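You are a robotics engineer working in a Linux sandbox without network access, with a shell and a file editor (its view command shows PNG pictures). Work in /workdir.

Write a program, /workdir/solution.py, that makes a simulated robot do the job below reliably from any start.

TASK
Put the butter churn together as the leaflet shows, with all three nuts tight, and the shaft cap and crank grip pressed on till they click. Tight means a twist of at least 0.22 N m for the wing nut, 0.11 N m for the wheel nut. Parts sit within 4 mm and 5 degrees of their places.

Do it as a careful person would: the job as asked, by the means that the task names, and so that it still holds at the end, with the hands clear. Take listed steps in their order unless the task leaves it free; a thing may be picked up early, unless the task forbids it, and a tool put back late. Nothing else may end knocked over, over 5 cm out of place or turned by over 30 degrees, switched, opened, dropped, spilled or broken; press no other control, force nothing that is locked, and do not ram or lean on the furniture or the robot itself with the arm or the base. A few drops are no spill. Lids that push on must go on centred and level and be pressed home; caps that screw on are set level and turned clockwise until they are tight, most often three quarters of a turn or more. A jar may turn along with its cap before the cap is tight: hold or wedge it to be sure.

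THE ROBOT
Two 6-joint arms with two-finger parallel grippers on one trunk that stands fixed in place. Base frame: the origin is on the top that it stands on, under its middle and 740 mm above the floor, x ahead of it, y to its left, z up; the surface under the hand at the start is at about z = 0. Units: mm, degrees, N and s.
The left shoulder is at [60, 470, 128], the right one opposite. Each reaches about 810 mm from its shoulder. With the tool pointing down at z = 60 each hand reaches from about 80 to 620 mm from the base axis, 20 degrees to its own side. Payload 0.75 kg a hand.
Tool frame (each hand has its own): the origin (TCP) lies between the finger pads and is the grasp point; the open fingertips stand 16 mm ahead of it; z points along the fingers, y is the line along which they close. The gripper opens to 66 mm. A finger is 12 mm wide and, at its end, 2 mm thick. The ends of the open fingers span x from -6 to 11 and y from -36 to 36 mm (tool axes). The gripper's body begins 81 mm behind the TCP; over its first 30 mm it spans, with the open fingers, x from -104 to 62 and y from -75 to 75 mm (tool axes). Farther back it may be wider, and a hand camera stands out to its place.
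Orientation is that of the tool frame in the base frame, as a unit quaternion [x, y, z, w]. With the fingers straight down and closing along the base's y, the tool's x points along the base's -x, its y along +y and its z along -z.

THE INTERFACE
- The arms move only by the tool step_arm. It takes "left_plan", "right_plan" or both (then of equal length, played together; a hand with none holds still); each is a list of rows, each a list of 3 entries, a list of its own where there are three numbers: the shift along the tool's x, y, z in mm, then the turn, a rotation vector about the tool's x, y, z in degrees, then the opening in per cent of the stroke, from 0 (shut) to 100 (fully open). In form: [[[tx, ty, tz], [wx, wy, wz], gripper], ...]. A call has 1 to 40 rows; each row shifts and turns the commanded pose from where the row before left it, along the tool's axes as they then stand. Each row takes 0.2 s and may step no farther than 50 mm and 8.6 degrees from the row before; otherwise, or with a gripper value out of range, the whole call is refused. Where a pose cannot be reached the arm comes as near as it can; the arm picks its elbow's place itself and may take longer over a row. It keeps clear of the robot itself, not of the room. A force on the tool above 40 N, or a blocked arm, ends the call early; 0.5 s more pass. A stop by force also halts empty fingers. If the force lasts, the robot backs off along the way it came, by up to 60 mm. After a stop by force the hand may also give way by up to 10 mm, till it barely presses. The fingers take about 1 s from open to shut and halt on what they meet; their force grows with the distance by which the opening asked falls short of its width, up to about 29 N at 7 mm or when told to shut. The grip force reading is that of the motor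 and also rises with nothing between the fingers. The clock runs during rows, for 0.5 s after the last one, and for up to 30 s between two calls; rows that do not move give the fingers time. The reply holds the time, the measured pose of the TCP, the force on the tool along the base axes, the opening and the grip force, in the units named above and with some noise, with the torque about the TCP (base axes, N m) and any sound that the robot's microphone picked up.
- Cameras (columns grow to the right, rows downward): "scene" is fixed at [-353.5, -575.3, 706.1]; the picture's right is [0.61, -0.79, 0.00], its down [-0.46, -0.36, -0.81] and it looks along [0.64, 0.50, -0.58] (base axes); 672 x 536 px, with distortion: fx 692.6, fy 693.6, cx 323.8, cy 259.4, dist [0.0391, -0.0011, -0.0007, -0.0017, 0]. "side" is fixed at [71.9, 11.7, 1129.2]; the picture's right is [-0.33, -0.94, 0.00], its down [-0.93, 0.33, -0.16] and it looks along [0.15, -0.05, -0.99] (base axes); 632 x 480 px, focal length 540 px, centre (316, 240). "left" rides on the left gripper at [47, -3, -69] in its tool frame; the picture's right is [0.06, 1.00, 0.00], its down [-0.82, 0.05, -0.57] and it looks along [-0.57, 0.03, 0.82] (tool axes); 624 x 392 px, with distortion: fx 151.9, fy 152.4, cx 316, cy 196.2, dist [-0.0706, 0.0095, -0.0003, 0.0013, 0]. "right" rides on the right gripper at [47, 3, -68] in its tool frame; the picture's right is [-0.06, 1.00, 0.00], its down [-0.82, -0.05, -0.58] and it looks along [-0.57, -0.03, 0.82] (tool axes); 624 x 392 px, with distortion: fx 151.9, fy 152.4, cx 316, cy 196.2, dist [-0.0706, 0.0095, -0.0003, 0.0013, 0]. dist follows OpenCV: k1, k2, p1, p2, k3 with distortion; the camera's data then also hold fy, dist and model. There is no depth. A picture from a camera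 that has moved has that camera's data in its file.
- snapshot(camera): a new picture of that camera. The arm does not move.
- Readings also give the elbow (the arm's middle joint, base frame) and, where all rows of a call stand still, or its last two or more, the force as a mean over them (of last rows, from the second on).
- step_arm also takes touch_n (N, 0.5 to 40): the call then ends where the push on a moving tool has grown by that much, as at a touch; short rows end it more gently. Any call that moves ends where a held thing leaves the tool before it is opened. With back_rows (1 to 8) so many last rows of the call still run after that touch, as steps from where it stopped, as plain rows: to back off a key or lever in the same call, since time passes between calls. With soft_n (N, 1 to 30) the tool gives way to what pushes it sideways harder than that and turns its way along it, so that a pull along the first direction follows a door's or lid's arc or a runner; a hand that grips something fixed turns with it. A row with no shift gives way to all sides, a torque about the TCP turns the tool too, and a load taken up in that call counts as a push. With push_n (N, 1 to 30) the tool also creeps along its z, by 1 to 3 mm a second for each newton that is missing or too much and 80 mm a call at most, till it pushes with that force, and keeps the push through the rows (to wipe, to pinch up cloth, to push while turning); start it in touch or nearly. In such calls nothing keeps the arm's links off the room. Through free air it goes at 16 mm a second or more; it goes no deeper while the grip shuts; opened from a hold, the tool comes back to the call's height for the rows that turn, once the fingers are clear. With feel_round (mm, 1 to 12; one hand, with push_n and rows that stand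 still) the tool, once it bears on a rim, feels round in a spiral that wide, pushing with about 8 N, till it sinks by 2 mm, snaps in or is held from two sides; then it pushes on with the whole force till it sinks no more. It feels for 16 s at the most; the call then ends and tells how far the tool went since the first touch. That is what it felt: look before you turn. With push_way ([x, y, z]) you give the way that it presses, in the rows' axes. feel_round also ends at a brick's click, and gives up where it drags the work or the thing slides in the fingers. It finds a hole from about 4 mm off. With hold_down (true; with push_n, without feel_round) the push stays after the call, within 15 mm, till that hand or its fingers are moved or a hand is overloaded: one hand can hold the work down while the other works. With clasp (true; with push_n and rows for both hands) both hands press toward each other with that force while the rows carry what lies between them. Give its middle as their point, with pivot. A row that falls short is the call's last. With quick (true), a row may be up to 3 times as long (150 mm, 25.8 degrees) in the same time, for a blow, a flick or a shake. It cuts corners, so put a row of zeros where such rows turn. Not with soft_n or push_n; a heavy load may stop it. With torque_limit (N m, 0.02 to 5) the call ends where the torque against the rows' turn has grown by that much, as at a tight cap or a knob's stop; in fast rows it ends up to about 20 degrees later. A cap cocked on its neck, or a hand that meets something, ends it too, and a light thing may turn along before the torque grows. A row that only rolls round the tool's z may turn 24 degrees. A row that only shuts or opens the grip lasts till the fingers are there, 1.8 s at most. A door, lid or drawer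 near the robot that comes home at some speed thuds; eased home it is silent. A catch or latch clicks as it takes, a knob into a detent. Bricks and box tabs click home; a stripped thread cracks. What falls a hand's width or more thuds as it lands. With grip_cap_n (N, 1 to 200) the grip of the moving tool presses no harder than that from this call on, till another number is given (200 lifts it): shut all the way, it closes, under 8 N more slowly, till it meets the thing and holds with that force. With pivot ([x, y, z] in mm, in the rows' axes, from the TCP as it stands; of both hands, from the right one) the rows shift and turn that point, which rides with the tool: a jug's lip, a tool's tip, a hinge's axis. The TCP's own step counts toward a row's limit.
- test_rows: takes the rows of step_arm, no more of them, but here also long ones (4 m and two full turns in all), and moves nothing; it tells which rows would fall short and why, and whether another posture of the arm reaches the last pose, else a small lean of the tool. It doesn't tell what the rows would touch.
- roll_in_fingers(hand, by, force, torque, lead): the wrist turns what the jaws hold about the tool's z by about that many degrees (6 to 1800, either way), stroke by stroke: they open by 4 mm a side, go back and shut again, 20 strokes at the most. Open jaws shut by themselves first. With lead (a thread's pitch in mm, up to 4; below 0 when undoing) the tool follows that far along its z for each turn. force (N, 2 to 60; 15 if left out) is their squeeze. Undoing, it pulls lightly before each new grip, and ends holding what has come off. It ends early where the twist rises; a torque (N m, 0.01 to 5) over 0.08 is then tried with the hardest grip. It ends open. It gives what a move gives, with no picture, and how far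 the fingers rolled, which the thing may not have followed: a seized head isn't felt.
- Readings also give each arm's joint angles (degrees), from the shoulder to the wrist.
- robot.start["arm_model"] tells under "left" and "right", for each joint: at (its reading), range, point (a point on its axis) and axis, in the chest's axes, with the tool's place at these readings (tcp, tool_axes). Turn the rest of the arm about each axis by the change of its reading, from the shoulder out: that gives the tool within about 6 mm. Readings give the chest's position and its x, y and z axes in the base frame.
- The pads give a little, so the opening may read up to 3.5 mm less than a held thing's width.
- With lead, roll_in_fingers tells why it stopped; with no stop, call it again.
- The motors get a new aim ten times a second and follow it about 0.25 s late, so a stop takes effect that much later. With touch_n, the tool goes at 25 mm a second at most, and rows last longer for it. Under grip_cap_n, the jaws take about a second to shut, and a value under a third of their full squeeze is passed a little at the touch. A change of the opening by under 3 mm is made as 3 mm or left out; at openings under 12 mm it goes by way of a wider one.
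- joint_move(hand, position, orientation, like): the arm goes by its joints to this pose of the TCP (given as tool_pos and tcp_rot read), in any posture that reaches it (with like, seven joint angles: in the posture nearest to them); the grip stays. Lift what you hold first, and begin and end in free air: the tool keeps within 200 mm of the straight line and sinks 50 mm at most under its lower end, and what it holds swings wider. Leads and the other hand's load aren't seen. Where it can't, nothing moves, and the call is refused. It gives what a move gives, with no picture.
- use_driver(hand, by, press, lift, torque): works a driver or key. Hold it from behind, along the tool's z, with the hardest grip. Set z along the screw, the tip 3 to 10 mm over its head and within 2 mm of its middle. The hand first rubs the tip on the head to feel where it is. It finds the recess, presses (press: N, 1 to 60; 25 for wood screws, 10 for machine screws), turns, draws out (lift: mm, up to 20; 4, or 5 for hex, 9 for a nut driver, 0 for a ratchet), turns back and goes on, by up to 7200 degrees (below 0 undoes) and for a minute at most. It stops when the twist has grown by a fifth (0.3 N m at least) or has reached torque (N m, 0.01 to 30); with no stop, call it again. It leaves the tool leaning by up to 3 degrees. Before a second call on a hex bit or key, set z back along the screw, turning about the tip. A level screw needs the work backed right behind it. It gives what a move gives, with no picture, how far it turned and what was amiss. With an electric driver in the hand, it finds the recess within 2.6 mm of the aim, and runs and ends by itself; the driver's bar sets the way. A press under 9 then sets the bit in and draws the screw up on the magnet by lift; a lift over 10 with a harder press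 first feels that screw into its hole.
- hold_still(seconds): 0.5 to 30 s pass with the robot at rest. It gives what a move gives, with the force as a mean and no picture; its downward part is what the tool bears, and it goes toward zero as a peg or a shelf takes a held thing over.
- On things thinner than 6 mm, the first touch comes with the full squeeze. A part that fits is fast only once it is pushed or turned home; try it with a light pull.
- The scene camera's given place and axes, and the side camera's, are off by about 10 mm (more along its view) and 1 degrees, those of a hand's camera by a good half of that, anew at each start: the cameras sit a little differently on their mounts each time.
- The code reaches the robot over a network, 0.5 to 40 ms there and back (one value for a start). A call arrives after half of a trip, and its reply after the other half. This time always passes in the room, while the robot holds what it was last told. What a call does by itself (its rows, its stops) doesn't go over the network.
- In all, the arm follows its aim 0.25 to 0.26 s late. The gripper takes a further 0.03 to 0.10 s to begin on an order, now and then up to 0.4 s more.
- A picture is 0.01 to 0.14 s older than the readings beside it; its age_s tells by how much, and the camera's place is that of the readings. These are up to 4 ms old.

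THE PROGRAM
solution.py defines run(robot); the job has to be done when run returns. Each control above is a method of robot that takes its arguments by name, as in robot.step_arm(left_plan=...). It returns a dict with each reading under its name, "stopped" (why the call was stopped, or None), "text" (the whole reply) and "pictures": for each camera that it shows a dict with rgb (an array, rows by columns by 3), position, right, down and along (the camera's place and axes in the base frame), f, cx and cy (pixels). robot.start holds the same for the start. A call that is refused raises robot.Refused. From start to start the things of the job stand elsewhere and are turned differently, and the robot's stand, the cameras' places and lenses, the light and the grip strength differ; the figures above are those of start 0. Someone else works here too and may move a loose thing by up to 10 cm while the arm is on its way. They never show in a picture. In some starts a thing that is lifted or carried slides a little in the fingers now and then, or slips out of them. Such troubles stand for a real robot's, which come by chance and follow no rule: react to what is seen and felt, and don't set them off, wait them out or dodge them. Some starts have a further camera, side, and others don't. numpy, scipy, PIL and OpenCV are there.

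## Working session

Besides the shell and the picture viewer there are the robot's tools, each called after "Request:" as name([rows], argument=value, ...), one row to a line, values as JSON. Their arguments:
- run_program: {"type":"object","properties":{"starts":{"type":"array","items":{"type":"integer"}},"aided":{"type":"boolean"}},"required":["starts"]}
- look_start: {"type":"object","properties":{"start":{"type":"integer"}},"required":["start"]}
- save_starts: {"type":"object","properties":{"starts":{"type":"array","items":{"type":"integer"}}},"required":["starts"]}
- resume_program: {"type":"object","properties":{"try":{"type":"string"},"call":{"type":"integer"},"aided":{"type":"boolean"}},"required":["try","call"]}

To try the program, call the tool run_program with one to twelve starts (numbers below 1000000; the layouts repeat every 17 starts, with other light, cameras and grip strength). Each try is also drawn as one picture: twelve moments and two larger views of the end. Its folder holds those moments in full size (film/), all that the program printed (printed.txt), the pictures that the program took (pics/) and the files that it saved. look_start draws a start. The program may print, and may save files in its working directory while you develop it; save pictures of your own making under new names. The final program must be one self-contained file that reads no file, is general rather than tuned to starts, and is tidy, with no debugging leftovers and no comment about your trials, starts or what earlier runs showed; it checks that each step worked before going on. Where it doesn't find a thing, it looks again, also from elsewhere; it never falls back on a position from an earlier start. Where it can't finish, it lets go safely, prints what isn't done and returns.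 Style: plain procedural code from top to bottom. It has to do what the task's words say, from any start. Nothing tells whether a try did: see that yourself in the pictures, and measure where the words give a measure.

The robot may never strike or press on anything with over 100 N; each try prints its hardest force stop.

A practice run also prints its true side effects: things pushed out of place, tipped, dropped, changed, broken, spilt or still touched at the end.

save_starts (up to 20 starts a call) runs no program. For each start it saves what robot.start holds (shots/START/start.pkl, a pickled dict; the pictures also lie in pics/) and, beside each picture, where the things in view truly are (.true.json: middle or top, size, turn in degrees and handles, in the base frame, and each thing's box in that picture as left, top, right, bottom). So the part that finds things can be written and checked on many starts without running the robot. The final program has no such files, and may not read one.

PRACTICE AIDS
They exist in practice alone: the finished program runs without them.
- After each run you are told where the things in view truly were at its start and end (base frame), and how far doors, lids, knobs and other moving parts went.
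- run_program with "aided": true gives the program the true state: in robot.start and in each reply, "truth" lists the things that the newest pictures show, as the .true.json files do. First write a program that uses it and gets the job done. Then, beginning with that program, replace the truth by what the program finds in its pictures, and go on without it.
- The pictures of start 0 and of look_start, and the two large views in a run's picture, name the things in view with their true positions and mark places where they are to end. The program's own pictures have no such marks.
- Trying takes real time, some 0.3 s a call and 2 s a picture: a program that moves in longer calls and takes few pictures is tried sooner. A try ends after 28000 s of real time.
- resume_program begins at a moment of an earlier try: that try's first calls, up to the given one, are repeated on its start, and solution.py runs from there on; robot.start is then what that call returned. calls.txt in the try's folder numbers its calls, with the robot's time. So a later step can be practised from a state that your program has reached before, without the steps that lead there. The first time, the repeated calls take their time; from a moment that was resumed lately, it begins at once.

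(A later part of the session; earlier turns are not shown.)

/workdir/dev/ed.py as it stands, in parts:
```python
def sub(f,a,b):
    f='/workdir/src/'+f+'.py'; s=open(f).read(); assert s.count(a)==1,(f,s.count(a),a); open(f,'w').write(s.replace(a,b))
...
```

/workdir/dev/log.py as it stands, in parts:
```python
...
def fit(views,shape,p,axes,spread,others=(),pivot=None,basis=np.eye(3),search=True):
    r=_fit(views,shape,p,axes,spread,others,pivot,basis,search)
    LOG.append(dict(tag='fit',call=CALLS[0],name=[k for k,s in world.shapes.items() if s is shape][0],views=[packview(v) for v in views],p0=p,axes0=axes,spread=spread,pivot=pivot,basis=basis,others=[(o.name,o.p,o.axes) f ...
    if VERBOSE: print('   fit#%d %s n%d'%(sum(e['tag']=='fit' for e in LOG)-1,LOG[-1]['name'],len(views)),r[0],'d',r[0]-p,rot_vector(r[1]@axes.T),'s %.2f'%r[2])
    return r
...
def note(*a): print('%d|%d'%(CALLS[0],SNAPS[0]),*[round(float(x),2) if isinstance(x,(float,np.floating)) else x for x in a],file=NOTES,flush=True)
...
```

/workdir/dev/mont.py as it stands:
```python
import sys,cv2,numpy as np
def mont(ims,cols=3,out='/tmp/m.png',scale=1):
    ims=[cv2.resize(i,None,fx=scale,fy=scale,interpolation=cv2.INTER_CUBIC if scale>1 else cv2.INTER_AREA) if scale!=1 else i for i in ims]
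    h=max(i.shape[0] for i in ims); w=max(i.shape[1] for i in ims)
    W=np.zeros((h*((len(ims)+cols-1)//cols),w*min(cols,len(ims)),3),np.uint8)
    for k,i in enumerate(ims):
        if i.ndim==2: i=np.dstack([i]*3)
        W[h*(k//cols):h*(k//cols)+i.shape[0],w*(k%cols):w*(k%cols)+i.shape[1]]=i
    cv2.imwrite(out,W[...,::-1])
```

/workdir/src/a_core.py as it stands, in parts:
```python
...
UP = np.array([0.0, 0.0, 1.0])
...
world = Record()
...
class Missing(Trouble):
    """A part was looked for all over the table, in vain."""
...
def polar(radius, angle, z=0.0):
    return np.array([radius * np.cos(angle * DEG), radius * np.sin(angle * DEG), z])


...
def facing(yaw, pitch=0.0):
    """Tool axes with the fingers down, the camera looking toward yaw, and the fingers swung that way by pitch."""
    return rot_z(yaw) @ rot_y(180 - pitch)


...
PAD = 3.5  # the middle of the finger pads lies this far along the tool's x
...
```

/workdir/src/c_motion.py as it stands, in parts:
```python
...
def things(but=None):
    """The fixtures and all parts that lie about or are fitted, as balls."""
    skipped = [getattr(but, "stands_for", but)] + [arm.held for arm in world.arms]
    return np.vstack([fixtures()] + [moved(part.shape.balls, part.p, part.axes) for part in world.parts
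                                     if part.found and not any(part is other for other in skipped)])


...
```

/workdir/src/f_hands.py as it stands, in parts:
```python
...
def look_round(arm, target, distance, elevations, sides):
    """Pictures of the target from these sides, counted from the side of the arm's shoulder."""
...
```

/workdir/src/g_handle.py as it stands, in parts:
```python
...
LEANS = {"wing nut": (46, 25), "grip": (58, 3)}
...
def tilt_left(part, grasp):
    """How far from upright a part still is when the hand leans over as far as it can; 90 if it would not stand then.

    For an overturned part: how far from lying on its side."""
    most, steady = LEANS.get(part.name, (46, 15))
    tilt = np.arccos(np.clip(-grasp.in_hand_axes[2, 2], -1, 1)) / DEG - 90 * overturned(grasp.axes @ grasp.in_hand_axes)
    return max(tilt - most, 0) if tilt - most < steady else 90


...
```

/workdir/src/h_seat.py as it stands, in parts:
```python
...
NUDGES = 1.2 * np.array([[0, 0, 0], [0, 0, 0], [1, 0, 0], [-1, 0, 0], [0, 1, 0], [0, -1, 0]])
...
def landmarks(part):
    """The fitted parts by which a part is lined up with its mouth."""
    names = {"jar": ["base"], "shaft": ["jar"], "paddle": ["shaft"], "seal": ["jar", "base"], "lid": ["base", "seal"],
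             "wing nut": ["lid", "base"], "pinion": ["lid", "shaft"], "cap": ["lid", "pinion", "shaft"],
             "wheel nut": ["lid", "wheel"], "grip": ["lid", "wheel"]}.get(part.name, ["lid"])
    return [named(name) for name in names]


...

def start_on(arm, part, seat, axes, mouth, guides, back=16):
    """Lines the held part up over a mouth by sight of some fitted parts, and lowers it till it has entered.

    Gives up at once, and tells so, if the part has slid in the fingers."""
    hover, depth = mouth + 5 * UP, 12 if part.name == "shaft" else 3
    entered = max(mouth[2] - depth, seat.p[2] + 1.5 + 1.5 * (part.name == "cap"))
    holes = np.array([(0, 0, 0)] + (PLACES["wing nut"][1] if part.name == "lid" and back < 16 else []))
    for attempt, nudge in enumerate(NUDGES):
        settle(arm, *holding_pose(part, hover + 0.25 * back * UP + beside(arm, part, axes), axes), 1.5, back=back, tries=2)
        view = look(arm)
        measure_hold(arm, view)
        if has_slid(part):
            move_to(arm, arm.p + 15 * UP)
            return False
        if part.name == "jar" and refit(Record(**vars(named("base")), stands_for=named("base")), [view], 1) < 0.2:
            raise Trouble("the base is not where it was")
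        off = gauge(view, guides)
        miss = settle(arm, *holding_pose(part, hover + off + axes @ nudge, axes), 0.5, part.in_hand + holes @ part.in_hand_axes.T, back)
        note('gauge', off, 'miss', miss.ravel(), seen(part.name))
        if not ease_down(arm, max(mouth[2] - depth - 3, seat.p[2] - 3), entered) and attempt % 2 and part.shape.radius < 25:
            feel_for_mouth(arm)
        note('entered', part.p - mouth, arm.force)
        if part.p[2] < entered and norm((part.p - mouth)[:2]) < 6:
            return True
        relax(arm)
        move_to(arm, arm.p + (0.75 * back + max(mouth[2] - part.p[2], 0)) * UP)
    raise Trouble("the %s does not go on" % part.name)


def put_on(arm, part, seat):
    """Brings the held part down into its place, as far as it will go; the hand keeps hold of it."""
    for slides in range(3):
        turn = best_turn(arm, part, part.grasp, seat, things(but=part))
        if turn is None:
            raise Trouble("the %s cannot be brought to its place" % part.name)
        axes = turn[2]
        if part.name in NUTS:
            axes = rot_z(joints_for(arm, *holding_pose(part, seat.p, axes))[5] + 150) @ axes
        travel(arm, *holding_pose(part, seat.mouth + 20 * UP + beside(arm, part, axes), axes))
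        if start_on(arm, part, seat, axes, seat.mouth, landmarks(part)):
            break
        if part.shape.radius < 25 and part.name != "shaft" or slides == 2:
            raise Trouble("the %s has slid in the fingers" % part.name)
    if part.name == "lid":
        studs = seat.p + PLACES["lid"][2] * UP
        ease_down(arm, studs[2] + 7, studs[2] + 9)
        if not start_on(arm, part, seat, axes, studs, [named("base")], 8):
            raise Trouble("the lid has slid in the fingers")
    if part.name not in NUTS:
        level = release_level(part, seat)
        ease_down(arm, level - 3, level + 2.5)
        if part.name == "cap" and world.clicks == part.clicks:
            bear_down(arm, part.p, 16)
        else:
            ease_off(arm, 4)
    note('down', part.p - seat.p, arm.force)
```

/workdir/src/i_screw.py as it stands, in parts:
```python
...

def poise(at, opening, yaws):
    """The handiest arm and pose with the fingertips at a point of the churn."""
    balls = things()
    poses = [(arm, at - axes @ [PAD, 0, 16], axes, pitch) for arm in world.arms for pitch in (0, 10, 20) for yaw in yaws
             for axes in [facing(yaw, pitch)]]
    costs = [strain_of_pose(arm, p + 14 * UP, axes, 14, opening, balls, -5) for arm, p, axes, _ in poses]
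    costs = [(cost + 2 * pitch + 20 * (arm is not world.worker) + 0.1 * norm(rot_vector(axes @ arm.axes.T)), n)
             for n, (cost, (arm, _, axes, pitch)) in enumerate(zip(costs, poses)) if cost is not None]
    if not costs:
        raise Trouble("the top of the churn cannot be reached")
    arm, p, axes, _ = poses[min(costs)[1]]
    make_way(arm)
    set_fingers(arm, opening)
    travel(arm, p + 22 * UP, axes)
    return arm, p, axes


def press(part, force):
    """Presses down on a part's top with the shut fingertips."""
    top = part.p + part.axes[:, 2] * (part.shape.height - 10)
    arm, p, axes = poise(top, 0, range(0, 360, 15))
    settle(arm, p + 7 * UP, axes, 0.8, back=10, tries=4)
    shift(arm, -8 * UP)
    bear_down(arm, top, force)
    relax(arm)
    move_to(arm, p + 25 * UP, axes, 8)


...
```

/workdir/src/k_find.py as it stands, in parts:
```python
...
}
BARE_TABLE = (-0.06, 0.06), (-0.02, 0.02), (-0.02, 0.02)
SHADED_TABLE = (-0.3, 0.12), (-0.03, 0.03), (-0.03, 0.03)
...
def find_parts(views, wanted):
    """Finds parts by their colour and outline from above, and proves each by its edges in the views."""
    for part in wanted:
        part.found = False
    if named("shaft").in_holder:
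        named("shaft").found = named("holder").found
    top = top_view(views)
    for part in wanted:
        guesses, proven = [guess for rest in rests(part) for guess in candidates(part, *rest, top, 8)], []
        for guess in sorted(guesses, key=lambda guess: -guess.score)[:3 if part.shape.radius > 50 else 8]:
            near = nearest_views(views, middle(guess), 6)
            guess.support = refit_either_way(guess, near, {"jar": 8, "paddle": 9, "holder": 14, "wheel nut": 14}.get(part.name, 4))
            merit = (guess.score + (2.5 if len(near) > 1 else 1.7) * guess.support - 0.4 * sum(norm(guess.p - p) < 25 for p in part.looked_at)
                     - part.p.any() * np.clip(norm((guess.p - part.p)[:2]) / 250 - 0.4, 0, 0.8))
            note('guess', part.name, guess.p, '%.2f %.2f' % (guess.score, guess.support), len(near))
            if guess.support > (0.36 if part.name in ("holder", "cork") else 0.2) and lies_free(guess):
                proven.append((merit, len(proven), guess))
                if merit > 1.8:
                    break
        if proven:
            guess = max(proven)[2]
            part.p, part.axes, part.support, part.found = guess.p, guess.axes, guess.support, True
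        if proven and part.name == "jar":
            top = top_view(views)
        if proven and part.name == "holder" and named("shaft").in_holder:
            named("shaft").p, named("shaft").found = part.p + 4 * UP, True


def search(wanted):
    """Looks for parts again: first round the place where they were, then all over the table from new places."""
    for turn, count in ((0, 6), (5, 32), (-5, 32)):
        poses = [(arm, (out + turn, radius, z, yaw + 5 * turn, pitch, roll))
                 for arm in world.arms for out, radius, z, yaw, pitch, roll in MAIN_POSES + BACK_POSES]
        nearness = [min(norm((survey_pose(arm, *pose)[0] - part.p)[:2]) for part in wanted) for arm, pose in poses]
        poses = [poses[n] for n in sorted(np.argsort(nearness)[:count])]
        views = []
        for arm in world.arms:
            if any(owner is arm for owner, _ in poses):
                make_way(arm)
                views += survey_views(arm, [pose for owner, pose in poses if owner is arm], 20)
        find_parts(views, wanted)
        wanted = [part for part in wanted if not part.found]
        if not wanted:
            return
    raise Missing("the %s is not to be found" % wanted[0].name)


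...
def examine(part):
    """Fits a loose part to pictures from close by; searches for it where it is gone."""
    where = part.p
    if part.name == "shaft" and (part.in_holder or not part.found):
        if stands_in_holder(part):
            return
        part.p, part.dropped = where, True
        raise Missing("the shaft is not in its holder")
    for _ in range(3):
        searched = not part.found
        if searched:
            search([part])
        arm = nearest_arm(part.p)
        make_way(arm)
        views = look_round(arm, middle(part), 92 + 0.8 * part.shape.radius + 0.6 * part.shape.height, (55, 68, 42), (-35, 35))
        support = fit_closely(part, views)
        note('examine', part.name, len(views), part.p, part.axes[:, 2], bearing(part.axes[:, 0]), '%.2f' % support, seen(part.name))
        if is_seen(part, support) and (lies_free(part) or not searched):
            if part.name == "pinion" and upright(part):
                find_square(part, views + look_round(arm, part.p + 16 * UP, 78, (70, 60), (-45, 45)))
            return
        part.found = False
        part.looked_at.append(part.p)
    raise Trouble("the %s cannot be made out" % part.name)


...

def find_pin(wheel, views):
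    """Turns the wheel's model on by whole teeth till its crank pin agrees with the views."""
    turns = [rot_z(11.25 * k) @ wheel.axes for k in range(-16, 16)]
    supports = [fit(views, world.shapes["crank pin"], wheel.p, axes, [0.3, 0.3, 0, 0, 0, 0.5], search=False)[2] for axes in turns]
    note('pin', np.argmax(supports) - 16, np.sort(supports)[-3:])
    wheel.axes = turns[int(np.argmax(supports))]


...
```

```bash
cd /workdir; cat src/e_fit.py; cat dev/ed.py dev/final.py dev/m30.py dev/log.py
```

```text
# ---------------------------------------------------------------- fitting shapes to the edges in pictures

RAY_STEPS = np.r_[0.8, 1.6, 2.5, 4:30:2, 30:130:5]
ON_TABLE = np.array([1, 1, 0, 0, 0, 1.0])


def edge_maps(view):
    """The products of the picture's colour slopes, in units of its noise."""
    if not hasattr(view, "slopes"):
        image = blur(np.sqrt(view.rgb.astype(np.float32) + 3), 0.8)
        grey = image.mean(2, keepdims=True)
        image = grey + 1.6 * (image - grey)
        du, dv = cv2.Scharr(image, cv2.CV_32F, 1, 0), cv2.Scharr(image, cv2.CV_32F, 0, 1)
        slopes = np.dstack([(du * du).sum(2), (du * dv).sum(2), (dv * dv).sum(2)])
        noise = np.percentile(slopes[..., 0] + slopes[..., 2], 35)
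        view.slopes = slopes / np.float32(max(noise, 3.0))
    return view.slopes


def unseen(view, points, solids):
    """Which points are off the picture, or behind the fingers or some solids (shape, place, axes)."""
    pixels = project(view, points)
    hidden = (pixels < 3).any(1) | (pixels > np.array(view.rgb.shape[1::-1]) - 4).any(1)
    way = view.eye - points
    length = norm(way)[:, None]
    marks = (points[:, None] + (way / length)[:, None] * np.minimum(RAY_STEPS, length)[..., None]).reshape(-1, 3)
    for shape, p, axes in solids:
        if not shape.clear:
            hidden |= inside(shape, (marks - p) @ axes).reshape(len(points), -1).any(1)
    x, y, z = np.moveaxis((view.eye - (way / length)[:, None] * np.minimum(np.arange(16, 110, 3), length)[..., None] - view.p) @ view.axes, 2, 0)
    back, out = 16 - z, abs(y) - view.opening / 2
    return hidden | ((back > -1.5) & (abs(x - PAD) < 6.5 + 0.25 * back) & (out > -0.7) & (out < 4.5 + 0.27 * back)).any(1)


def seen_edges(view, shape, p, axes, others=()):
    """Points and directions, in the part's axes, of the edges that this view should show."""
    eye = (view.eye - p) @ axes
    points, ways = [shape.edges[:, :3]], [shape.edges[:, 3:]]
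    middle, radius, slope = shape.flanks[:, :3], shape.flanks[:, 3], shape.flanks[:, 4]
    to_eye = eye - middle
    cosine = (radius + slope * to_eye[:, 2]) / np.maximum(norm(to_eye[:, :2]), 1e-6)
    shows = abs(cosine) < 0.9
    for side in (1, -1):
        a = np.arctan2(to_eye[shows, 1], to_eye[shows, 0]) + side * np.arccos(cosine[shows])
        out = np.c_[np.cos(a), np.sin(a), 0 * a]
        points.append(middle[shows] + out * radius[shows, None])
        ways.append(UP + out * slope[shows, None])
    points, ways = np.vstack(points), np.vstack(ways)
    solids = [(shape, p, axes)] + [(part.shape, part.p, part.axes) for part in others]
    shown = ~unseen(view, points @ axes.T + p, solids)
    return points[shown], ways[shown]


def edge_tracks(views, shape, p, axes, others, pivot, basis):
    """For each view: pixels and normals of the edges, and how the pixels move with the part's six freedoms."""
    tracks = []
    for view in views:
        points, ways = seen_edges(view, shape, p, axes, others)
        points, ways = points @ axes.T + p, ways @ axes.T
        pixels = project(view, points)
        tangent = project(view, points + 0.1 * ways) - pixels
        scale = 0.1 * view.matrix[0, 0] / norm(points - view.eye)
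        long = norm(tangent) > 0.3 * scale
        points, pixels, tangent = points[long], pixels[long], tangent[long] / norm(tangent[long])[:, None]
        shifts = [0.1 * b for b in basis.T] + [np.cross(0.1 * DEG * b, points - pivot) for b in basis.T]
        motion = np.stack([project(view, points + s) - pixels for s in shifts], 2) / 0.1
        if len(points):
            tracks.append((edge_maps(view), pixels, tangent[:, ::-1] * [1, -1], motion))
    return tracks


def across_edges(slopes, pixels, normals):
    """Squared slope across and along the edges, at pixels (..., edge, 2)."""
    s = sample(slopes, pixels)
    u, v = normals.T
    across = s[..., 0] * u * u + 2 * s[..., 1] * u * v + s[..., 2] * v * v
    return np.maximum(across, 0), np.maximum(s[..., 0] + s[..., 2] - across, 0)


def edge_support(tracks, steps):
    """How well the pictures bear out the edges, from 0 to about 1, after each of these steps."""
    total, count = 0, 0
    for slopes, pixels, normals, motion in tracks:
        some = np.s_[::max(len(pixels) * len(steps) // 400000, 1)]
        shifted = pixels[some] + np.einsum("nuk,hk->hnu", motion[some], steps)
        across, along = across_edges(slopes, shifted, normals[some])
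        support = (across - along) / (across + along + 6) * (0.6 + 0.4 * across / (across + 150))
        total, count = total + support.mean(1) * len(pixels), count + len(pixels)
    return total / max(count, 1) + np.zeros(len(steps))


def edge_misfits(tracks, reach):
    """Distance to the picture's edge along each normal, its weight, and how it changes with the six freedoms."""
    offsets = np.arange(-reach - 1, reach + 1.1, 0.5)
    misfits, weights, changes = [], [], []
    for slopes, pixels, normals, motion in tracks:
        across, along = across_edges(slopes, pixels + offsets[:, None, None] * normals, normals)
        strength = np.sqrt(across)
        peaks = (strength[2:-2] >= strength[1:-3]) & (strength[2:-2] > strength[3:-1]) & (across[2:-2] > along[2:-2])
        merit = peaks * np.sqrt(strength[2:-2]) * np.exp(-0.5 * (offsets[2:-2, None] / (0.6 * reach)) ** 2)
        best, each = merit.argmax(0) + 2, np.arange(len(pixels))
        three = [strength[best + d, each] for d in (-2, 0, 2)]
        misfits.append(offsets[best] + np.clip(peak_offset(three), -0.5, 0.5))
        weights.append((merit.max(0) > 0) * three[1] ** 2 / (three[1] ** 2 + 12))
        changes.append(np.einsum("nu,nuk->nk", normals, motion))
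    return np.concatenate(misfits), np.concatenate(weights), np.vstack(changes)


def fit(views, shape, p, axes, spread, others=(), pivot=None, basis=np.eye(3), search=True):
    """Fits a shape to the views, starting from a pose that is known to within spread (3 mm, 3 degrees along basis).

    Gives place, axes and the edges' support."""
    spread, total = np.array(spread, float), np.zeros(6)
    pivot = p if pivot is None else pivot
    widest = 3 + spread[3:].argmax()
    if spread[widest] > 10:
        angles = np.linspace(-1, 1, 2 * int(spread[widest] / 14 + 0.5) + 1)
        turns = [rot(a * spread[widest] * basis[:, widest - 3]) for a in angles]
        spread[widest] = 6
        fits = [fit(views, shape, pivot + turn @ (p - pivot), turn @ axes, spread, others, pivot, basis) for turn in turns]
        return fits[int(np.argmax([support for _, _, support in fits] - 0.02 * angles ** 2))]
    free = spread > 0
    dice = np.random.default_rng(0)
    for stage in ((1.0, 0.25) if search else ()) + (None,) * 5:
        tracks = edge_tracks(views, shape, p, axes, others, pivot, basis)
        if sum(len(track[1]) for track in tracks) < 12:
            return p, axes, 0.0
        if stage:
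            steps = dice.uniform(-1.5, 1.5, (1500, 6)) * spread * stage
            for shrink in (0.25, 0.1, 0):
                merit = edge_support(tracks, steps) - 0.01 * (((total + steps)[:, free] / spread[free]) ** 2).sum(1)
                best = steps[np.argsort(-merit)[:10]]
                steps = np.vstack([best, np.repeat(best, 30, 0) + dice.normal(0, shrink * stage, (300, 6)) * spread])
            step = best[0]
        else:
            misfit, weight, change = edge_misfits(tracks, 2)
            step = np.zeros(6)
            for _ in range(3):
                w = weight / (1 + ((misfit - change @ step) / 0.5) ** 2) / 1.5 ** 2
                a = change[:, free]
                step[free] = np.linalg.solve(a.T @ (a * w[:, None]) + np.diag(spread[free] ** -2),
                                             a.T @ (w * misfit) - total[free] / spread[free] ** 2)
        total += step
        turn = rot(basis @ step[3:])
        p, axes, pivot = pivot + turn @ (p - pivot) + basis @ step[:3], turn @ axes, pivot + basis @ step[:3]
    return p, axes, float(edge_support(tracks, step[None])[0])


def crispness(views, part):
    """The mean strength of the pictures' edges along those of a fitted part."""
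    tracks = edge_tracks(views, part.shape, part.p, part.axes, (), part.p, np.eye(3))
    return np.sqrt(np.concatenate([across_edges(*track[:3])[0] for track in tracks] + [[0]])).mean()


def evidence(view, shape, p, axes, support):
    """How many edge points of a fitted shape a view bears out."""
    return support * len(seen_edges(view, shape, p, axes)[0])


def edges_near(view, pixels, normals):
    return edge_misfits([(edge_maps(view), pixels, normals, np.zeros((len(pixels), 2, 6)))], 2)[:2]


def clear_edges(view, part):
    """Pixels and normals of those of a part's edges that a view shows clearly."""
    for _, pixels, normals, _ in edge_tracks([view], part.shape, part.p, part.axes, (), part.p, np.eye(3)):
        misfit, weight = edges_near(view, pixels, normals)
        clear = (weight > 0.7) & (abs(misfit) < 1)
        return (pixels + misfit[:, None] * normals)[clear], normals[clear]
    return np.zeros((0, 2)), np.zeros((0, 2))


def share_in_place(view, pixels, normals):
    """The share of some edges that a view still shows where they were, in the direction in which it is least."""
    if len(pixels) < 12:
        return 0.0
    misfit, weight = edges_near(view, pixels, normals)
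    pull = (normals @ circle(1)[:48:4].T) ** 4
    return ((((weight > 0.4) & (abs(misfit) < 0.7)) @ pull + 0.5) / (pull.sum(0) + 1)).min()
def sub(f,a,b):
    f='/workdir/src/'+f+'.py'; s=open(f).read(); assert s.count(a)==1,(f,s.count(a),a); open(f,'w').write(s.replace(a,b))
def setdef(f,name,text):
    "replace a top-level def"
    import re
    f='/workdir/src/'+f+'.py'; s=open(f).read()
    m=re.search(r'^def %s\(.*?(?=^\S|\Z)'%name,s,re.S|re.M) ; assert m,(f,name)
    m2=re.compile(r'^def %s\(.*?\n(?=\n\n\S|\n*\Z)'%name,re.S|re.M).search(s); assert m2
    open(f,'w').write(s[:m2.start()]+(text.strip('\n')+'\n' if text else '')+(s[m2.end():] if text else s[m2.end():].lstrip('\n')))
import glob,re,ast
s=''.join(open(f).read() for f in sorted(glob.glob('/workdir/src/*.py')))
s=''.join(l for l in s.splitlines(True) if not l.lstrip().startswith('note('))
s=re.sub(r'\n{3,}(?=# -----)','\n\n\n',s); s=re.sub(r'(?<!\n)\n{1,2}(?=# -----)','\n\n\n',s); s=re.sub(r'\n{4,}','\n\n\n',s)
t=ast.parse(s); assert 'note(' not in s and not re.search(r'[ (]seen\(',s)
for f in ast.walk(t):
    if isinstance(f,ast.FunctionDef):
        st={n.id for n in ast.walk(f) if isinstance(n,ast.Name) and isinstance(n.ctx,ast.Store)}|{a.arg for a in f.args.args}
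        ld={n.id for n in ast.walk(f) if isinstance(n,ast.Name) and isinstance(n.ctx,ast.Load)}
        st|={n.name for n in ast.walk(f) if isinstance(n,ast.ExceptHandler) and n.name}
        if st-ld-{'_'}: print('unused in',f.name,st-ld-{'_'})
names=[n.name for n in t.body if isinstance(n,ast.FunctionDef)]+[x.id for n in t.body if isinstance(n,ast.Assign) for x in ast.walk(n.targets[0]) if isinstance(x,ast.Name)]
print('never used:',[n for n in names if len(re.findall(r'\b%s\b'%n,s))<2],'lines',s.count('\n'),'longest',max(map(len,s.splitlines())),'over 130:',sum(len(l)>130 for l in s.splitlines()))
open('/workdir/solution.py','w').write(s)
STOP=99
def run(robot):
    first=0
    if STATE: restore(robot); first=world.step
    else: set_up(Spy(robot)); make_parts()
    try:
        for k,(name,*job) in list(enumerate(steps()))[first:STOP]:
            world.step=k
            if k>first: checkpoint('s%d'%k)
            note('=====',k,name,'clock %.0f cpu %.0f'%(world.reply['clock'],_time.process_time()))
            keep_trying(*job)
            if k==0: note([(p.name,p.p,p.found) for p in world.parts])
        world.step=k+1; checkpoint('s%d'%(k+1))
        for arm in world.arms: park(arm)
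        print('DONE clock %.0f cpu %.0f real %.0f'%(world.reply['clock'],_time.process_time(),_time.time()-T0))
    except Exception as e:
        note(traceback.format_exc()); print('FAILED',k,name,repr(e)[:200])
    finally: dump()
import pickle,time as _time,zlib,base64,traceback
LOG=[]; CALLS=[0]; SNAPS=[0]; T0=_time.time()
np.set_printoptions(precision=2,suppress=True,linewidth=200)
class Spy:
    def __init__(s,r): s.r=r; s.start=r.start; s.Refused=r.Refused
    def __getattr__(s,n):
        f=getattr(s.r,n)
        def g(**k):
            CALLS[0]+=1; SNAPS[0]+=n=='snapshot'; return f(**k)
        return g
def keep(tag,**k):
    k['tag']=tag; k['call']=CALLS[0]; k['reply']={a:b for a,b in world.reply.items() if a!='pictures'}; LOG.append(k)
def packview(v):
    d={a:(b.name if a=='arm' else b) for a,b in vars(v).items() if a in('arm','q','matrix','dist','opening')}
    d['snap']=getattr(v,'snap',None); d['errors']=v.arm.errors.copy(); return d
def keepview(tag,v,**k): keep(tag,view=packview(v),errors=v.arm.errors.copy(),**k)
def dump(): pickle.dump(dict(log=LOG,snaps=SNAPS[0],arms=[{k:v for k,v in vars(a).items() if k!='held'} for a in world.arms]),open('log.pkl','wb'))
def checkpoint(tag):
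    shapes=[(p,p.shape) for p in world.parts]
    for p in world.parts: p.shape=None
    d={k:v for k,v in vars(world).items() if k not in('robot','shapes','views')}; d['reply']={a:b for a,b in world.reply.items() if a!='pictures'}
    pickle.dump((CALLS[0],d),open('cp_%s.pkl'%tag,'wb'))
    for p,s in shapes: p.shape=s
    note('[cp %s call %d clock %.0f real %.0f]'%(tag,CALLS[0],world.reply['clock'],_time.time()-T0))
def restore(robot):
    CALLS[0],d=pickle.loads(zlib.decompress(base64.b64decode(STATE))); vars(world).update(d); world.robot=Spy(robot)
    world.shapes=make_shapes(); world.views=[]
    for p in world.parts: p.shape=world.shapes[p.name]
NAMES={'churn base':'base','churn jar':'jar','churn shaft':'shaft','churn paddle':'paddle','seal ring':'seal','churn lid':'lid','small pinion':'pinion','spacer bush':'spacer','crank wheel':'wheel','cork stopper':'cork','wing nut':'wing nut','shaft cap':'cap','wheel nut':'wheel nut','crank grip':'grip'}
def truth(name=None):
    out=[]
    for c in ('side',):
        try: out+=[t for t in world.robot.snapshot(camera=c).get('truth') or [] if t not in out]
        except Exception: pass
    return [(NAMES.get(t['name']),t['centre'],t['yaw'],t['tilt'],t['foot_top_z']) for t in out if name is None or NAMES.get(t['name'])==name]
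def truth_parts():
    world.shapes=make_shapes(); world.parts=[]
    for t in world.robot.start['truth']:
        if t['name'] not in NAMES: continue
        n=NAMES[t['name']]; c=np.array(t['centre'],float); A=rot_z(t['yaw']); p=at_height(c,4 if n=='shaft' else 0)
        if n=='wing nut': A=A@rot_x(90); p=c-A@[0,0,10]
        if n=='grip': A=A@rot_z(180)@rot_y(86); p=c-A@[0,0,24]
        if n=='lid': p=p-A@[0,3.5,0]
        world.parts.append(Record(name=n,found=True,p=p,axes=A,shape=world.shapes[n]))
        if n=='shaft': world.parts.append(Record(name='holder',found=True,p=at_height(p,0),axes=np.eye(3),shape=world.shapes['holder']))
    x0=[p for p in world.parts if p.name=='shaft'][0].p[0]+110
    world.leaflet_balls=np.vstack([rod((x0+0.5*z+10,-220,z),(x0+0.5*z+10,280,z),20) for z in range(0,301,25)])
def P(name,k=0): return [p for p in world.parts if p.name==name][k]
def dev_calibrate():
    L,R=world.arms; rng=np.random.default_rng(0); V=[]
    park=lambda a:travel(a,at_height(a.shoulder+polar(250,0),260),facing(0))
    for a in world.arms: reset_aim(a)
    park(R)
    for a in world.arms:
        s=1 if a is L else -1
        for k in range(16):
            for _ in range(200):
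                az=-s*rng.uniform(-5,75); p=at_height(a.shoulder+polar(rng.uniform(260,520),az),rng.uniform(130,260))
                ax=rot_z(az)@rot_x(rng.uniform(-20,20)*(k%3==0))@rot_z(-az)@facing(az*.5+rng.uniform(-90,90),rng.uniform(-15,15)*(k%2))
                if within_reach(a,p,ax) and clearance(a,joints_for(a,p,ax),obstacles(a))>35: break
            travel(a,p,ax); v=look(a); find_table(v); V.append(v); keepview('cal',v,aim=a.aim)
        park(a)
    print(calibrate(V,((16,1),(10,2),(4,4))),L.errors,R.errors)

_look=look
TRUTH={}
def look(arm):
    r=world.robot.snapshot(camera=arm.name); v=make_view(arm,r["pictures"][arm.name]); v.snap=SNAPS[0]
    new={}
    for t in r.get('truth') or []: new.setdefault(NAMES.get(t['name']),[]).append(t)
    for k,ts in new.items(): TRUTH[k]=(SNAPS[0],ts)
    return v
def seen(name):
    if name not in TRUTH: return '<no truth>'
    n,ts=TRUTH[name]; out=[]; b=TRUTH.get('base',(0,[None]))[1][0]
    for t in ts:
        c=np.array(t['centre'],float); rel=b and name!='base' and t['foot_top_z'][0]>8
        if rel: c=(c-b['centre'])@rot_z(b['yaw'])
        out.append('%s(%.0f,%.0f) z%s y%s t%s'%('rel' if rel else 'at',c[0],c[1],t['foot_top_z'][0],t['yaw'],t['tilt']))
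    return '<%s%s>'%('; '.join(out),'' if n==SNAPS[0] else ' old%d'%(SNAPS[0]-n))
_find_parts=find_parts
def find_parts(views,wanted):
    for v in views: keepview('find',v)
    return _find_parts(views,wanted)
_fit=fit
def fit(views,shape,p,axes,spread,others=(),pivot=None,basis=np.eye(3),search=True):
    r=_fit(views,shape,p,axes,spread,others,pivot,basis,search)
    LOG.append(dict(tag='fit',call=CALLS[0],name=[k for k,s in world.shapes.items() if s is shape][0],views=[packview(v) for v in views],p0=p,axes0=axes,spread=spread,pivot=pivot,basis=basis,others=[(o.name,o.p,o.axes) for o in others],out=r))
    if VERBOSE: print('   fit#%d %s n%d'%(sum(e['tag']=='fit' for e in LOG)-1,LOG[-1]['name'],len(views)),r[0],'d',r[0]-p,rot_vector(r[1]@axes.T),'s %.2f'%r[2])
    return r
VERBOSE=False
NOTES=open('notes.txt','w')
def note(*a): print('%d|%d'%(CALLS[0],SNAPS[0]),*[round(float(x),2) if isinstance(x,(float,np.floating)) else x for x in a],file=NOTES,flush=True)
def M(arm): return np.array(world.reply[arm.name+'_moment'])
def heard(): return [l for l in world.reply['text'].split('\n') if any(w in l.lower() for w in('sound','hear','click','crack','microph'))]
_restore=restore
def restore(robot):
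    _restore(robot)
    vars(world).setdefault('dice',np.random.default_rng(0)); vars(world).setdefault('setbacks',0)
    for a in world.arms: vars(a).setdefault('rows',np.inf)
    if not hasattr(world.arms[0],'level'):
        for a in world.arms: a.settled=(np.zeros(6),np.zeros(6))
    for p in world.parts:
        for k,v in dict(urged=0,clicks=0,dropped=False).items(): vars(p).setdefault(k,v)
_take_readings=take_readings
def take_readings(reply):
    _take_readings(reply)
    for l in reply['text'].split('\n'):
        if l.startswith('heard'): note('HEARD',l)

_examine=examine
def examine(part):
    if _time.time()-T0>3100: raise KeyError('TIME LIMIT')
    return _examine(part)
_look_at_churn=look_at_churn
def look_at_churn(part):
    if _time.time()-T0>3300: raise KeyError('TIME LIMIT')
    return _look_at_churn(part)
```

```bash
cd /workdir; cat dev/t70.py dev/t71.py; cat dev/off.py | head -50; cat dev/s.sh dev/slips.sh; grep -n "=====\|TROUBLE\|cramped" runs/048_start85/notes.txt | cut -c1-120 | tail -32 | head -12; grep -n "cramped\|plans" runs/048_start85/notes.txt | cut -c1-200
```

```text
exec(open('/workdir/dev/off.py').read())
def why(part,pitches,rolls=(0,)):
    balls=things(but=part)
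    for arm in world.arms:
        rows=[]
        for g in grasps(part,pitches,rolls):
            r=within_reach(arm,g.p,g.axes,598) and within_reach(arm,g.p+(g.rise+10)*UP,g.axes,598)
            if not r: continue
            q=joints_for(arm,g.p,g.axes)
            gaps={o.name:clearance(arm,q,moved(o.shape.balls,o.p,o.axes),g.opening) for o in world.parts if o.found and o is not part}
            gaps['fix']=clearance(arm,q,fixtures(),g.opening)
            k=min(gaps,key=gaps.get)
            rows.append((round(gaps[k],1),k,g.pitch,g.roll,round(bearing(g.axes[:,1])),round(tilt_left(part,g))))
        print(' ',arm.name,len(rows),sorted(rows,reverse=True)[:5])
for run,tags,name in (('048_start85',('s1','s2','s4','s8','s17'),'grip'),('048_start78',('s1','s2','s4','s8'),'wing nut')):
    for t in tags:
        cp(run,t); part=named(name)
        print(run,t,part.p,part.axes[:,2],'base',named('base').p,bearing(named('base').axes[:,0]),can_be_taken(part)); why(part,LYING_PITCHES,ROLLS)
exec(open('/workdir/dev/t70.py').read().split("for run,tags")[0])
d=loadrun('048_start78'); F=[e for e in d['fits'] if e['name']=='wing nut' and e['call']>=548]
cp('048_start78','s8'); part=named('wing nut')
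for e in F[:6]:
    part.p,part.axes,s=e['out']; print(e['call'],part.p,part.axes[:,0],part.axes[:,2],round(s,2),can_be_taken(part))
    why(part,LYING_PITCHES,ROLLS)
    for arm in world.arms: print([(g.pitch,g.roll,round(tilt_left(part,g)),round(g.cost)) for g in ranked_grasps(arm,part,LYING_PITCHES,ROLLS)])
    print(bool(plan_bringing(part,seat_of(part))))
"offline loader: exec the src files into this namespace"
import glob,pickle,sys,time,json
sys.path.insert(0,'/workdir/dev')
from mont import mont
for _f in sorted(glob.glob('/workdir/src/[a-y]_*.py')): exec(compile(open(_f).read(),_f,'exec'))
np.set_printoptions(precision=2,suppress=True,linewidth=200)
def start(s): return pickle.load(open(f'/workdir/shots/{s}/start.pkl','rb'))
def boot(s): set_up(Record(start=start(s)))
def armof(h): return world.arms[HANDS.index(h)]
def load(path):
    d=pickle.load(open(f'/workdir/runs/{path}/log.pkl','rb')); set_up(Record(start=d['start']))
    for e in d['log']:
        if 'view' in e:
            v=Record(**e['view']); v.arm=armof(v.arm); v.arm.errors=e['errors']; place_camera(v); e['v']=v
    return d
def virt(v,c,half=30,n=300,up=UP):
    "virtual pinhole view looking at c; +-half mm at c"
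    d=np.array(c,float)-v.eye; d/=norm(d)
    if abs(d@up)>0.97: up=-v.frame[:,1]*-1
    r=np.cross(d,up); r/=norm(r); dn=np.cross(d,r)
    g=np.linspace(-half,half,n); P=c+g[None,:,None]*r+g[:,None,None]*dn
    uv=project(v,P).astype('f4'); im=cv2.remap(v.rgb,uv,None,cv2.INTER_CUBIC)
    def to(X):
        X=np.array(X,float)-v.eye; t=norm(np.array(c)-v.eye)/(X@d)
        return np.stack([(X@r*t+half)/(2*half)*(n-1),(X@dn*t+half)/(2*half)*(n-1)],-1)
    return im,to
def gam(im,g=0.75): return (255*(im/255.)**g).astype('u1')
def overlay(v,items,c,half,n=300,g=0.75):
    im,to=virt(v,c,half,n); im=gam(im,g).copy()
    for shape,p,axes in items:
        P,W=seen_edges(v,shape,p,axes)
        for u in to(P@axes.T+p):
            if 0<=u[0]<n-1 and 0<=u[1]<n-1: im[int(u[1]+.5),int(u[0]+.5)]=(0,255,255); im[int(u[1]+.5)-1,int(u[0]+.5)]=(0,0,255)
    return im
NAMES={'churn base':'base','churn jar':'jar','churn shaft':'shaft','churn paddle':'paddle','seal ring':'seal','churn lid':'lid','small pinion':'pinion','spacer bush':'spacer','crank wheel':'wheel','cork stopper':'cork','wing nut':'wing nut','shaft cap':'cap','wheel nut':'wheel nut','crank grip':'grip'}

import cv2 as _cv
def loadrun(prefix):
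    f=sorted(glob.glob(f'/workdir/runs/{prefix}*/log.pkl'))[0]; d=pickle.load(open(f,'rb')); d['dir']=f[:-8]
    world.arms=[Record(**a) for a in d['arms']]; world.shapes=make_shapes()
    d['pics']=sorted(glob.glob(d['dir']+'/pics/*.png'),key=lambda n:int(n.split('/')[-1].split('_')[0]))[-d['snaps']:]
    d['fits']=[e for e in d['log'] if e['tag']=='fit']
    return d
def unpack(d,v):
    v=Record(**v); v.arm=armof(v.arm); place_camera(v,v.errors); f=d['pics'][v.snap-1]; assert v.arm.name in f,f
    v.rgb=_cv.imread(f)[...,::-1].copy(); return v
def showfit(d,k,half=None,n=330,maxv=4,at=None):
    e=d['fits'][k]; s=world.shapes[e['name']]; p,A,sc=e['out']; c=p+A@np.array(at if at is not None else [0,0,(s.height-10)/2],float)
    if at is None and len(s.edges): c=p+A@((s.edges[:,:3].max(0)+s.edges[:,:3].min(0))/2)
    out=[]
#!/bin/bash
# s.sh run step [exclude] : the notes of one step
awk "/===== $2 /{f=1} /===== $(($2+1)) /{f=0} f" /workdir/runs/$1/notes.txt | grep "^[0-9]*|" | grep -v "    sink\|    settle\|travelled\|guess\|plain, fine\|closely\|\[cp ${3:+\\|$3}" | cut -c1-${W:-175}
#!/bin/bash
for d in /workdir/runs/$1*; do echo "$(basename $d): $(grep -h 'TROUBLE' $d/notes.txt | sed 's/^[0-9|]* TROUBLE the //; s/ of the fingers//; s/fingers have not got hold of the/no-hold/' | cut -c1-40 | uniq -c | awk '{n=$1; $1=""; printf "%s%s;", $0, (n>1?" x" n:"")}' | cut -c1-${W:-400}) => $(tail -1 $d/printed.txt | cut -c1-60)"; done
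40:88|38 ===== 1 placing the base clock 158 cpu 38
120:221|72 cramped grip
127:241|82 ===== 2 the jar clock 456 cpu 51
169:304|101 ===== 3 the shaft clock 559 cpu 56
212:357|111 ===== 4 the paddle clock 651 cpu 61
259:412|121 ===== 5 the paddle clock 728 cpu 65
304:465|131 ===== 6 the seal clock 800 cpu 68
345:514|142 ===== 7 the lid clock 883 cpu 73
442:620|154 TROUBLE the lid does not sit in its place
527:716|169 ===== 8 the wing nut clock 1157 cpu 82
541:739|173 TROUBLE the fingers have not got hold of the wing nut
633:916|211 ===== 9 the wing nut clock 1548 cpu 117
43:94|40 plans [('left', 4.4, 130, 13, ['seal', 'jar', 'grip']), ('left', 5.5, 30, 19, ['seal', 'jar', 'grip']), ('right', 5.7, 130, 13, ['lid', 'cap']), ('left', 6.0, 120, 34, ['lid', 'seal', 'cap'])
100:179|62 plans [('left', 1.2, 100, 10, ['grip']), ('left', 1.3, 30, 16, []), ('left', 2.6, 60, 21, ['cap']), ('left', 2.9, 90, 26, ['cap'])]
112:203|68 plans [('left', -0.4, 20, 2, []), ('left', 1.7, 30, 7, ['cap']), ('left', 3.0, 60, 12, ['grip', 'cap']), ('left', 3.4, 90, 18, ['grip', 'cap'])]
119:221|72 plans [('left', -0.5, 0, 0, []), ('left', 1.5, 30, 5, ['cap']), ('left', 1.9, 60, 10, ['cap']), ('left', 2.3, 90, 16, ['cap'])]
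120:221|72 cramped grip
```

```bash
cd /workdir; cp -r src old/src_048; cat > /tmp/e.py <<'E'
exec(open('/workdir/dev/ed.py').read())
# 1 grip press
sub('i_screw','''def poise(at, opening, yaws):
    """The handiest arm and pose with the fingertips at a point of the churn."""
    balls = things()
    poses = [(arm, at - axes @ [PAD, 0, 16], axes, pitch) for arm in world.arms for pitch in (0, 10, 20) for yaw in yaws
             for axes in [facing(yaw, pitch)]]''','''def poise(at, opening, yaws):
    """The handiest arm and pose with the fingertips at a point of the churn; where the hand leans, with their lower edge."""
    balls = things()
    poses = [(arm, at - axes @ [PAD + 4.7 * (pitch > 0), 0, 16], axes, pitch)
             for arm in world.arms for pitch in (0, 10, 20) for yaw in yaws for axes in [facing(yaw, pitch)]]''')
sub('i_screw','''    top = part.p + part.axes[:, 2] * (part.shape.height - 10)
''','''    top = part.p + part.axes[:, 2] * (part.shape.height - 10) + polar(1.5 * (part.urged > 1), 137 * world.setbacks)
''')
# 2 pin
sub('m_steps','''        find_pin(wheel, views)
''','''        find_pin(wheel, views + look_round(arm, wheel.p + 20 * UP, 100, (68, 78), (0,)))
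''')
sub('k_find','''    supports = [fit(views, world.shapes["crank pin"], wheel.p, axes, [0.3, 0.3, 0, 0, 0, 0.5], search=False)[2] for axes in turns]
    note('pin', np.argmax(supports) - 16, np.sort(supports)[-3:])
    wheel.axes = turns[int(np.argmax(supports))]
''','''    supports = [fit(views, world.shapes["crank pin"], wheel.p, axes, [0.6, 0.6, 0, 0, 0, 0.7], search=False)[2] for axes in turns]
    note('pin', np.argmax(supports) - 16, np.sort(supports)[-3:])
    if max(supports) > 0.15:
        wheel.axes = turns[int(np.argmax(supports))]
''')
# 3 swaps
sub('k_find','''                if merit > 1.8:
''','''                if merit > (1.8 if part.shape.radius > 20 else 2.3):
''')
sub('k_find','''    for turn, count in ((0, 6), (5, 32), (-5, 32)):
''','''    for turn, count in ((0, 6), (5, 32), (-5, 32))[len(wanted) > 2:]:
''')
sub('k_find','''        part.p, part.dropped = where, True
        raise Missing("the shaft is not in its holder")
''','''        part.p, part.dropped = where, True
        raise Missing("the shaft is not in its holder")
''')
sub('k_find','''        if searched:
            search([part])
''','''        if searched:
            search([part] + (lookalikes(part) if len(part.looked_at) + world.setbacks > 1 and part.looked_at else []))
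''')
sub('k_find','''def examine(part):''','''def lookalikes(part):
    """The loose parts that may have been mistaken for this one."""
    kinds = next((kinds for kinds in LOOKALIKES if part.name in kinds), ())
    return [other for other in world.parts if other.name in kinds and other is not part and not other.fitted and other.p[2] < 15]


def examine(part):''')
sub('k_find','''BARE_TABLE =''','''LOOKALIKES = ("spacer", "cap", "wheel nut"), ("pinion", "wing nut"), ("paddle", "cork")
BARE_TABLE =''')
sub('k_find','''[len(wanted) > 2:]''','''[len(wanted) > 1:]''')
# 6 nudges
sub('h_seat','''def start_on(arm, part, seat, axes, mouth, guides, back=16):''','''def start_on(arm, part, seat, axes, mouth, guides, back=16, tried=0):''')
sub('h_seat','''    for attempt, nudge in enumerate(NUDGES):''','''    for attempt, nudge in enumerate(np.roll(NUDGES, -tried, 0)):''')
sub('h_seat','''def put_on(arm, part, seat):''','''def put_on(arm, part, seat, tried=0):''')
sub('h_seat','''seat.mouth, landmarks(part)):''','''seat.mouth, landmarks(part), tried=tried):''')
sub('i_screw','''    for _ in range(3):
        put_on(arm, nut, seat)
''','''    for tried in range(len(NUDGES)):
        put_on(arm, nut, seat, tried)
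''')
# 4 tilt / snug
sub('g_handle','''    most, steady = LEANS.get(part.name, (46, 15))
''','''    most, steady = LEANS.get(part.name, (46, 15))
    most -= 7 * (grasp.in_hand_axes[0, 2] > 0.3)  # the hand's long side is then the low one
''')
E
python3 /tmp/e.py; sed -n '/^def make_shapes/,$p' src/d_shapes.py | grep -n -i -A8 '"grip"\|"lid"\|"wheel nut"\|"base"\|"shaft"' | cut -c1-220 | head -70
```

```text
5:        "base": make_shape([slab(rounded(190, 130, 14), 0, 10), disc(59, 10, 15.5, rims=TOP), disc(55, 10, 15.5, hole=True, rims=TOP)]
6-                           + [piece for at in ends for piece in (
7-                               disc(7, 10, 13, at, rims=TOP), disc(3.7, 13, 148, at, rims=TOP))], 5, 180),
8-        "jar": make_shape([disc(52, 0, 112), disc(49, 4, 112, hole=True, rims=TOP), disc(11, 4, 31.5, rims=TOP),
9-                           disc(6.6, 30, 31.5, hole=True, rims=TOP)], 5, clear=True),
10-        "holder": make_shape([disc(22, 0, 26)], 3),
11:        "shaft": make_shape([disc(3.5, 0, 25, rims=BOTTOM), disc(9, 25, 29), slab(square(8), 29, 94, rims=NEITHER),
12-                             disc(3.5, 96, 136, rims=NEITHER), slab(square(5), 136, 151, rims=NEITHER),
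13-                             disc(2, 152, 158, rims=TOP)], 2, 90),
14-        "paddle": make_shape([slab(repeated([(10.8, -3), (40.8, -3), (40.8, 3), (10.8, 3), (10.8, 10.8)], 4), 0, 30),
15-                              slab(square(8.7), 0, 30, hole=True, rims=TOP)], 3, 90),
16-        "seal": make_shape([disc(48, 0, 11, rims=BOTTOM), disc(55, 11, 14), disc(43.4, 0, 14, hole=True)], 4),
17:        "lid": make_shape([slab(joined(circle(58.3), rounded(172, 30, 8), circle(15, (0, AXLE))), 0, 14), disc(12, 14, 26),
18-                           disc(3.7, 14, 47, (0, AXLE)), disc(2.7, 47, 55, (0, AXLE), rims=TOP), disc(3.9, 0, 26, hole=True, rims=TOP),
19-                           disc(9.6, 0, 14, (0, CORK_HOLE), True, TOP)] + [disc(4.6, 0, 14, at, True, TOP) for at in ends], 4, 360),
20-        "wing nut": make_shape([disc(7.8, 0, 11.3), slab(wing, -2, 2, axes=rot_x(90)), slab(wing * [-1, 1], -2, 2, axes=rot_x(90)),
21-                                disc(4.4, 0, 11.3, hole=True)], 1.2, 180),
22-        "cork": make_shape([turned([(0, 8.2), (2, 9.2), (11, 9.2)], rims=BOTTOM), disc(12.9, 11, 25.3)], 1.5),
23-        "pinion": make_shape([slab(gear(10, 9, 13.8, 3.8, 3, 1.5) @ rot_z(18)[:2, :2].T, 0, 9.7), disc(8, 9.7, 16, rims=TOP),
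24-                              slab(square(5.9), 0, 16, hole=True, rims=TOP)], 1.2, 180),
25-        "cap": make_shape([turned([(0, 8), (12.5, 8), (14.2, 7.2)]), disc(2.4, 0, 7, hole=True, rims=BOTTOM)], 1.2),
--
30:        "wheel nut": make_shape([disc(7.8, 0, 11, rims=BOTTOM), slab(repeated([polar(12.2, 0)[:2], polar(11, 22.5)[:2]], 8), 11, 21.5)], 1.2, 45),
31:        "grip": make_shape([turned([(0, 7.5), (24, 7.5), (29, 8.5), (36, 10.2), (42, 10.3), (45.5, 9.5), (47.5, 7.5), (48, 5)], rims=BOTTOM),
32-                            disc(3.5, 0, 15, hole=True, rims=BOTTOM)], 1.5),
33-        "wheel from afar": make_shape([disc(38.5, 0, 10, rims=TOP), disc(11, 10, 19), disc(7, 10, 12, (CRANK, 0), rims=TOP),
34-                                       disc(2.8, 12, 27, (CRANK, 0), rims=TOP)], 3, 360),
35-        "pinion from afar": make_shape([disc(12.3, 0, 9.7), disc(8, 9.7, 16, rims=TOP)], 2),
36-        "wheel nut from afar": make_shape([disc(7.8, 0, 11, rims=BOTTOM), disc(11.7, 11, 21.5)], 2),
37-        "crank pin": make_shape([disc(7, 10, 12, (CRANK, 0), rims=TOP), disc(2.8, 12, 27, (CRANK, 0), rims=TOP)], 1, 360),
38-        "shaft's top": make_shape([slab(square(5), 136, 151, rims=NEITHER), disc(2, 152, 158, rims=TOP)], 1, 90),
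39-        "pinion's hole": make_shape([disc(8, 9.7, 16, rims=NEITHER), slab(square(5.9), 0, 16, hole=True, rims=TOP)], 0.5, 90),
```

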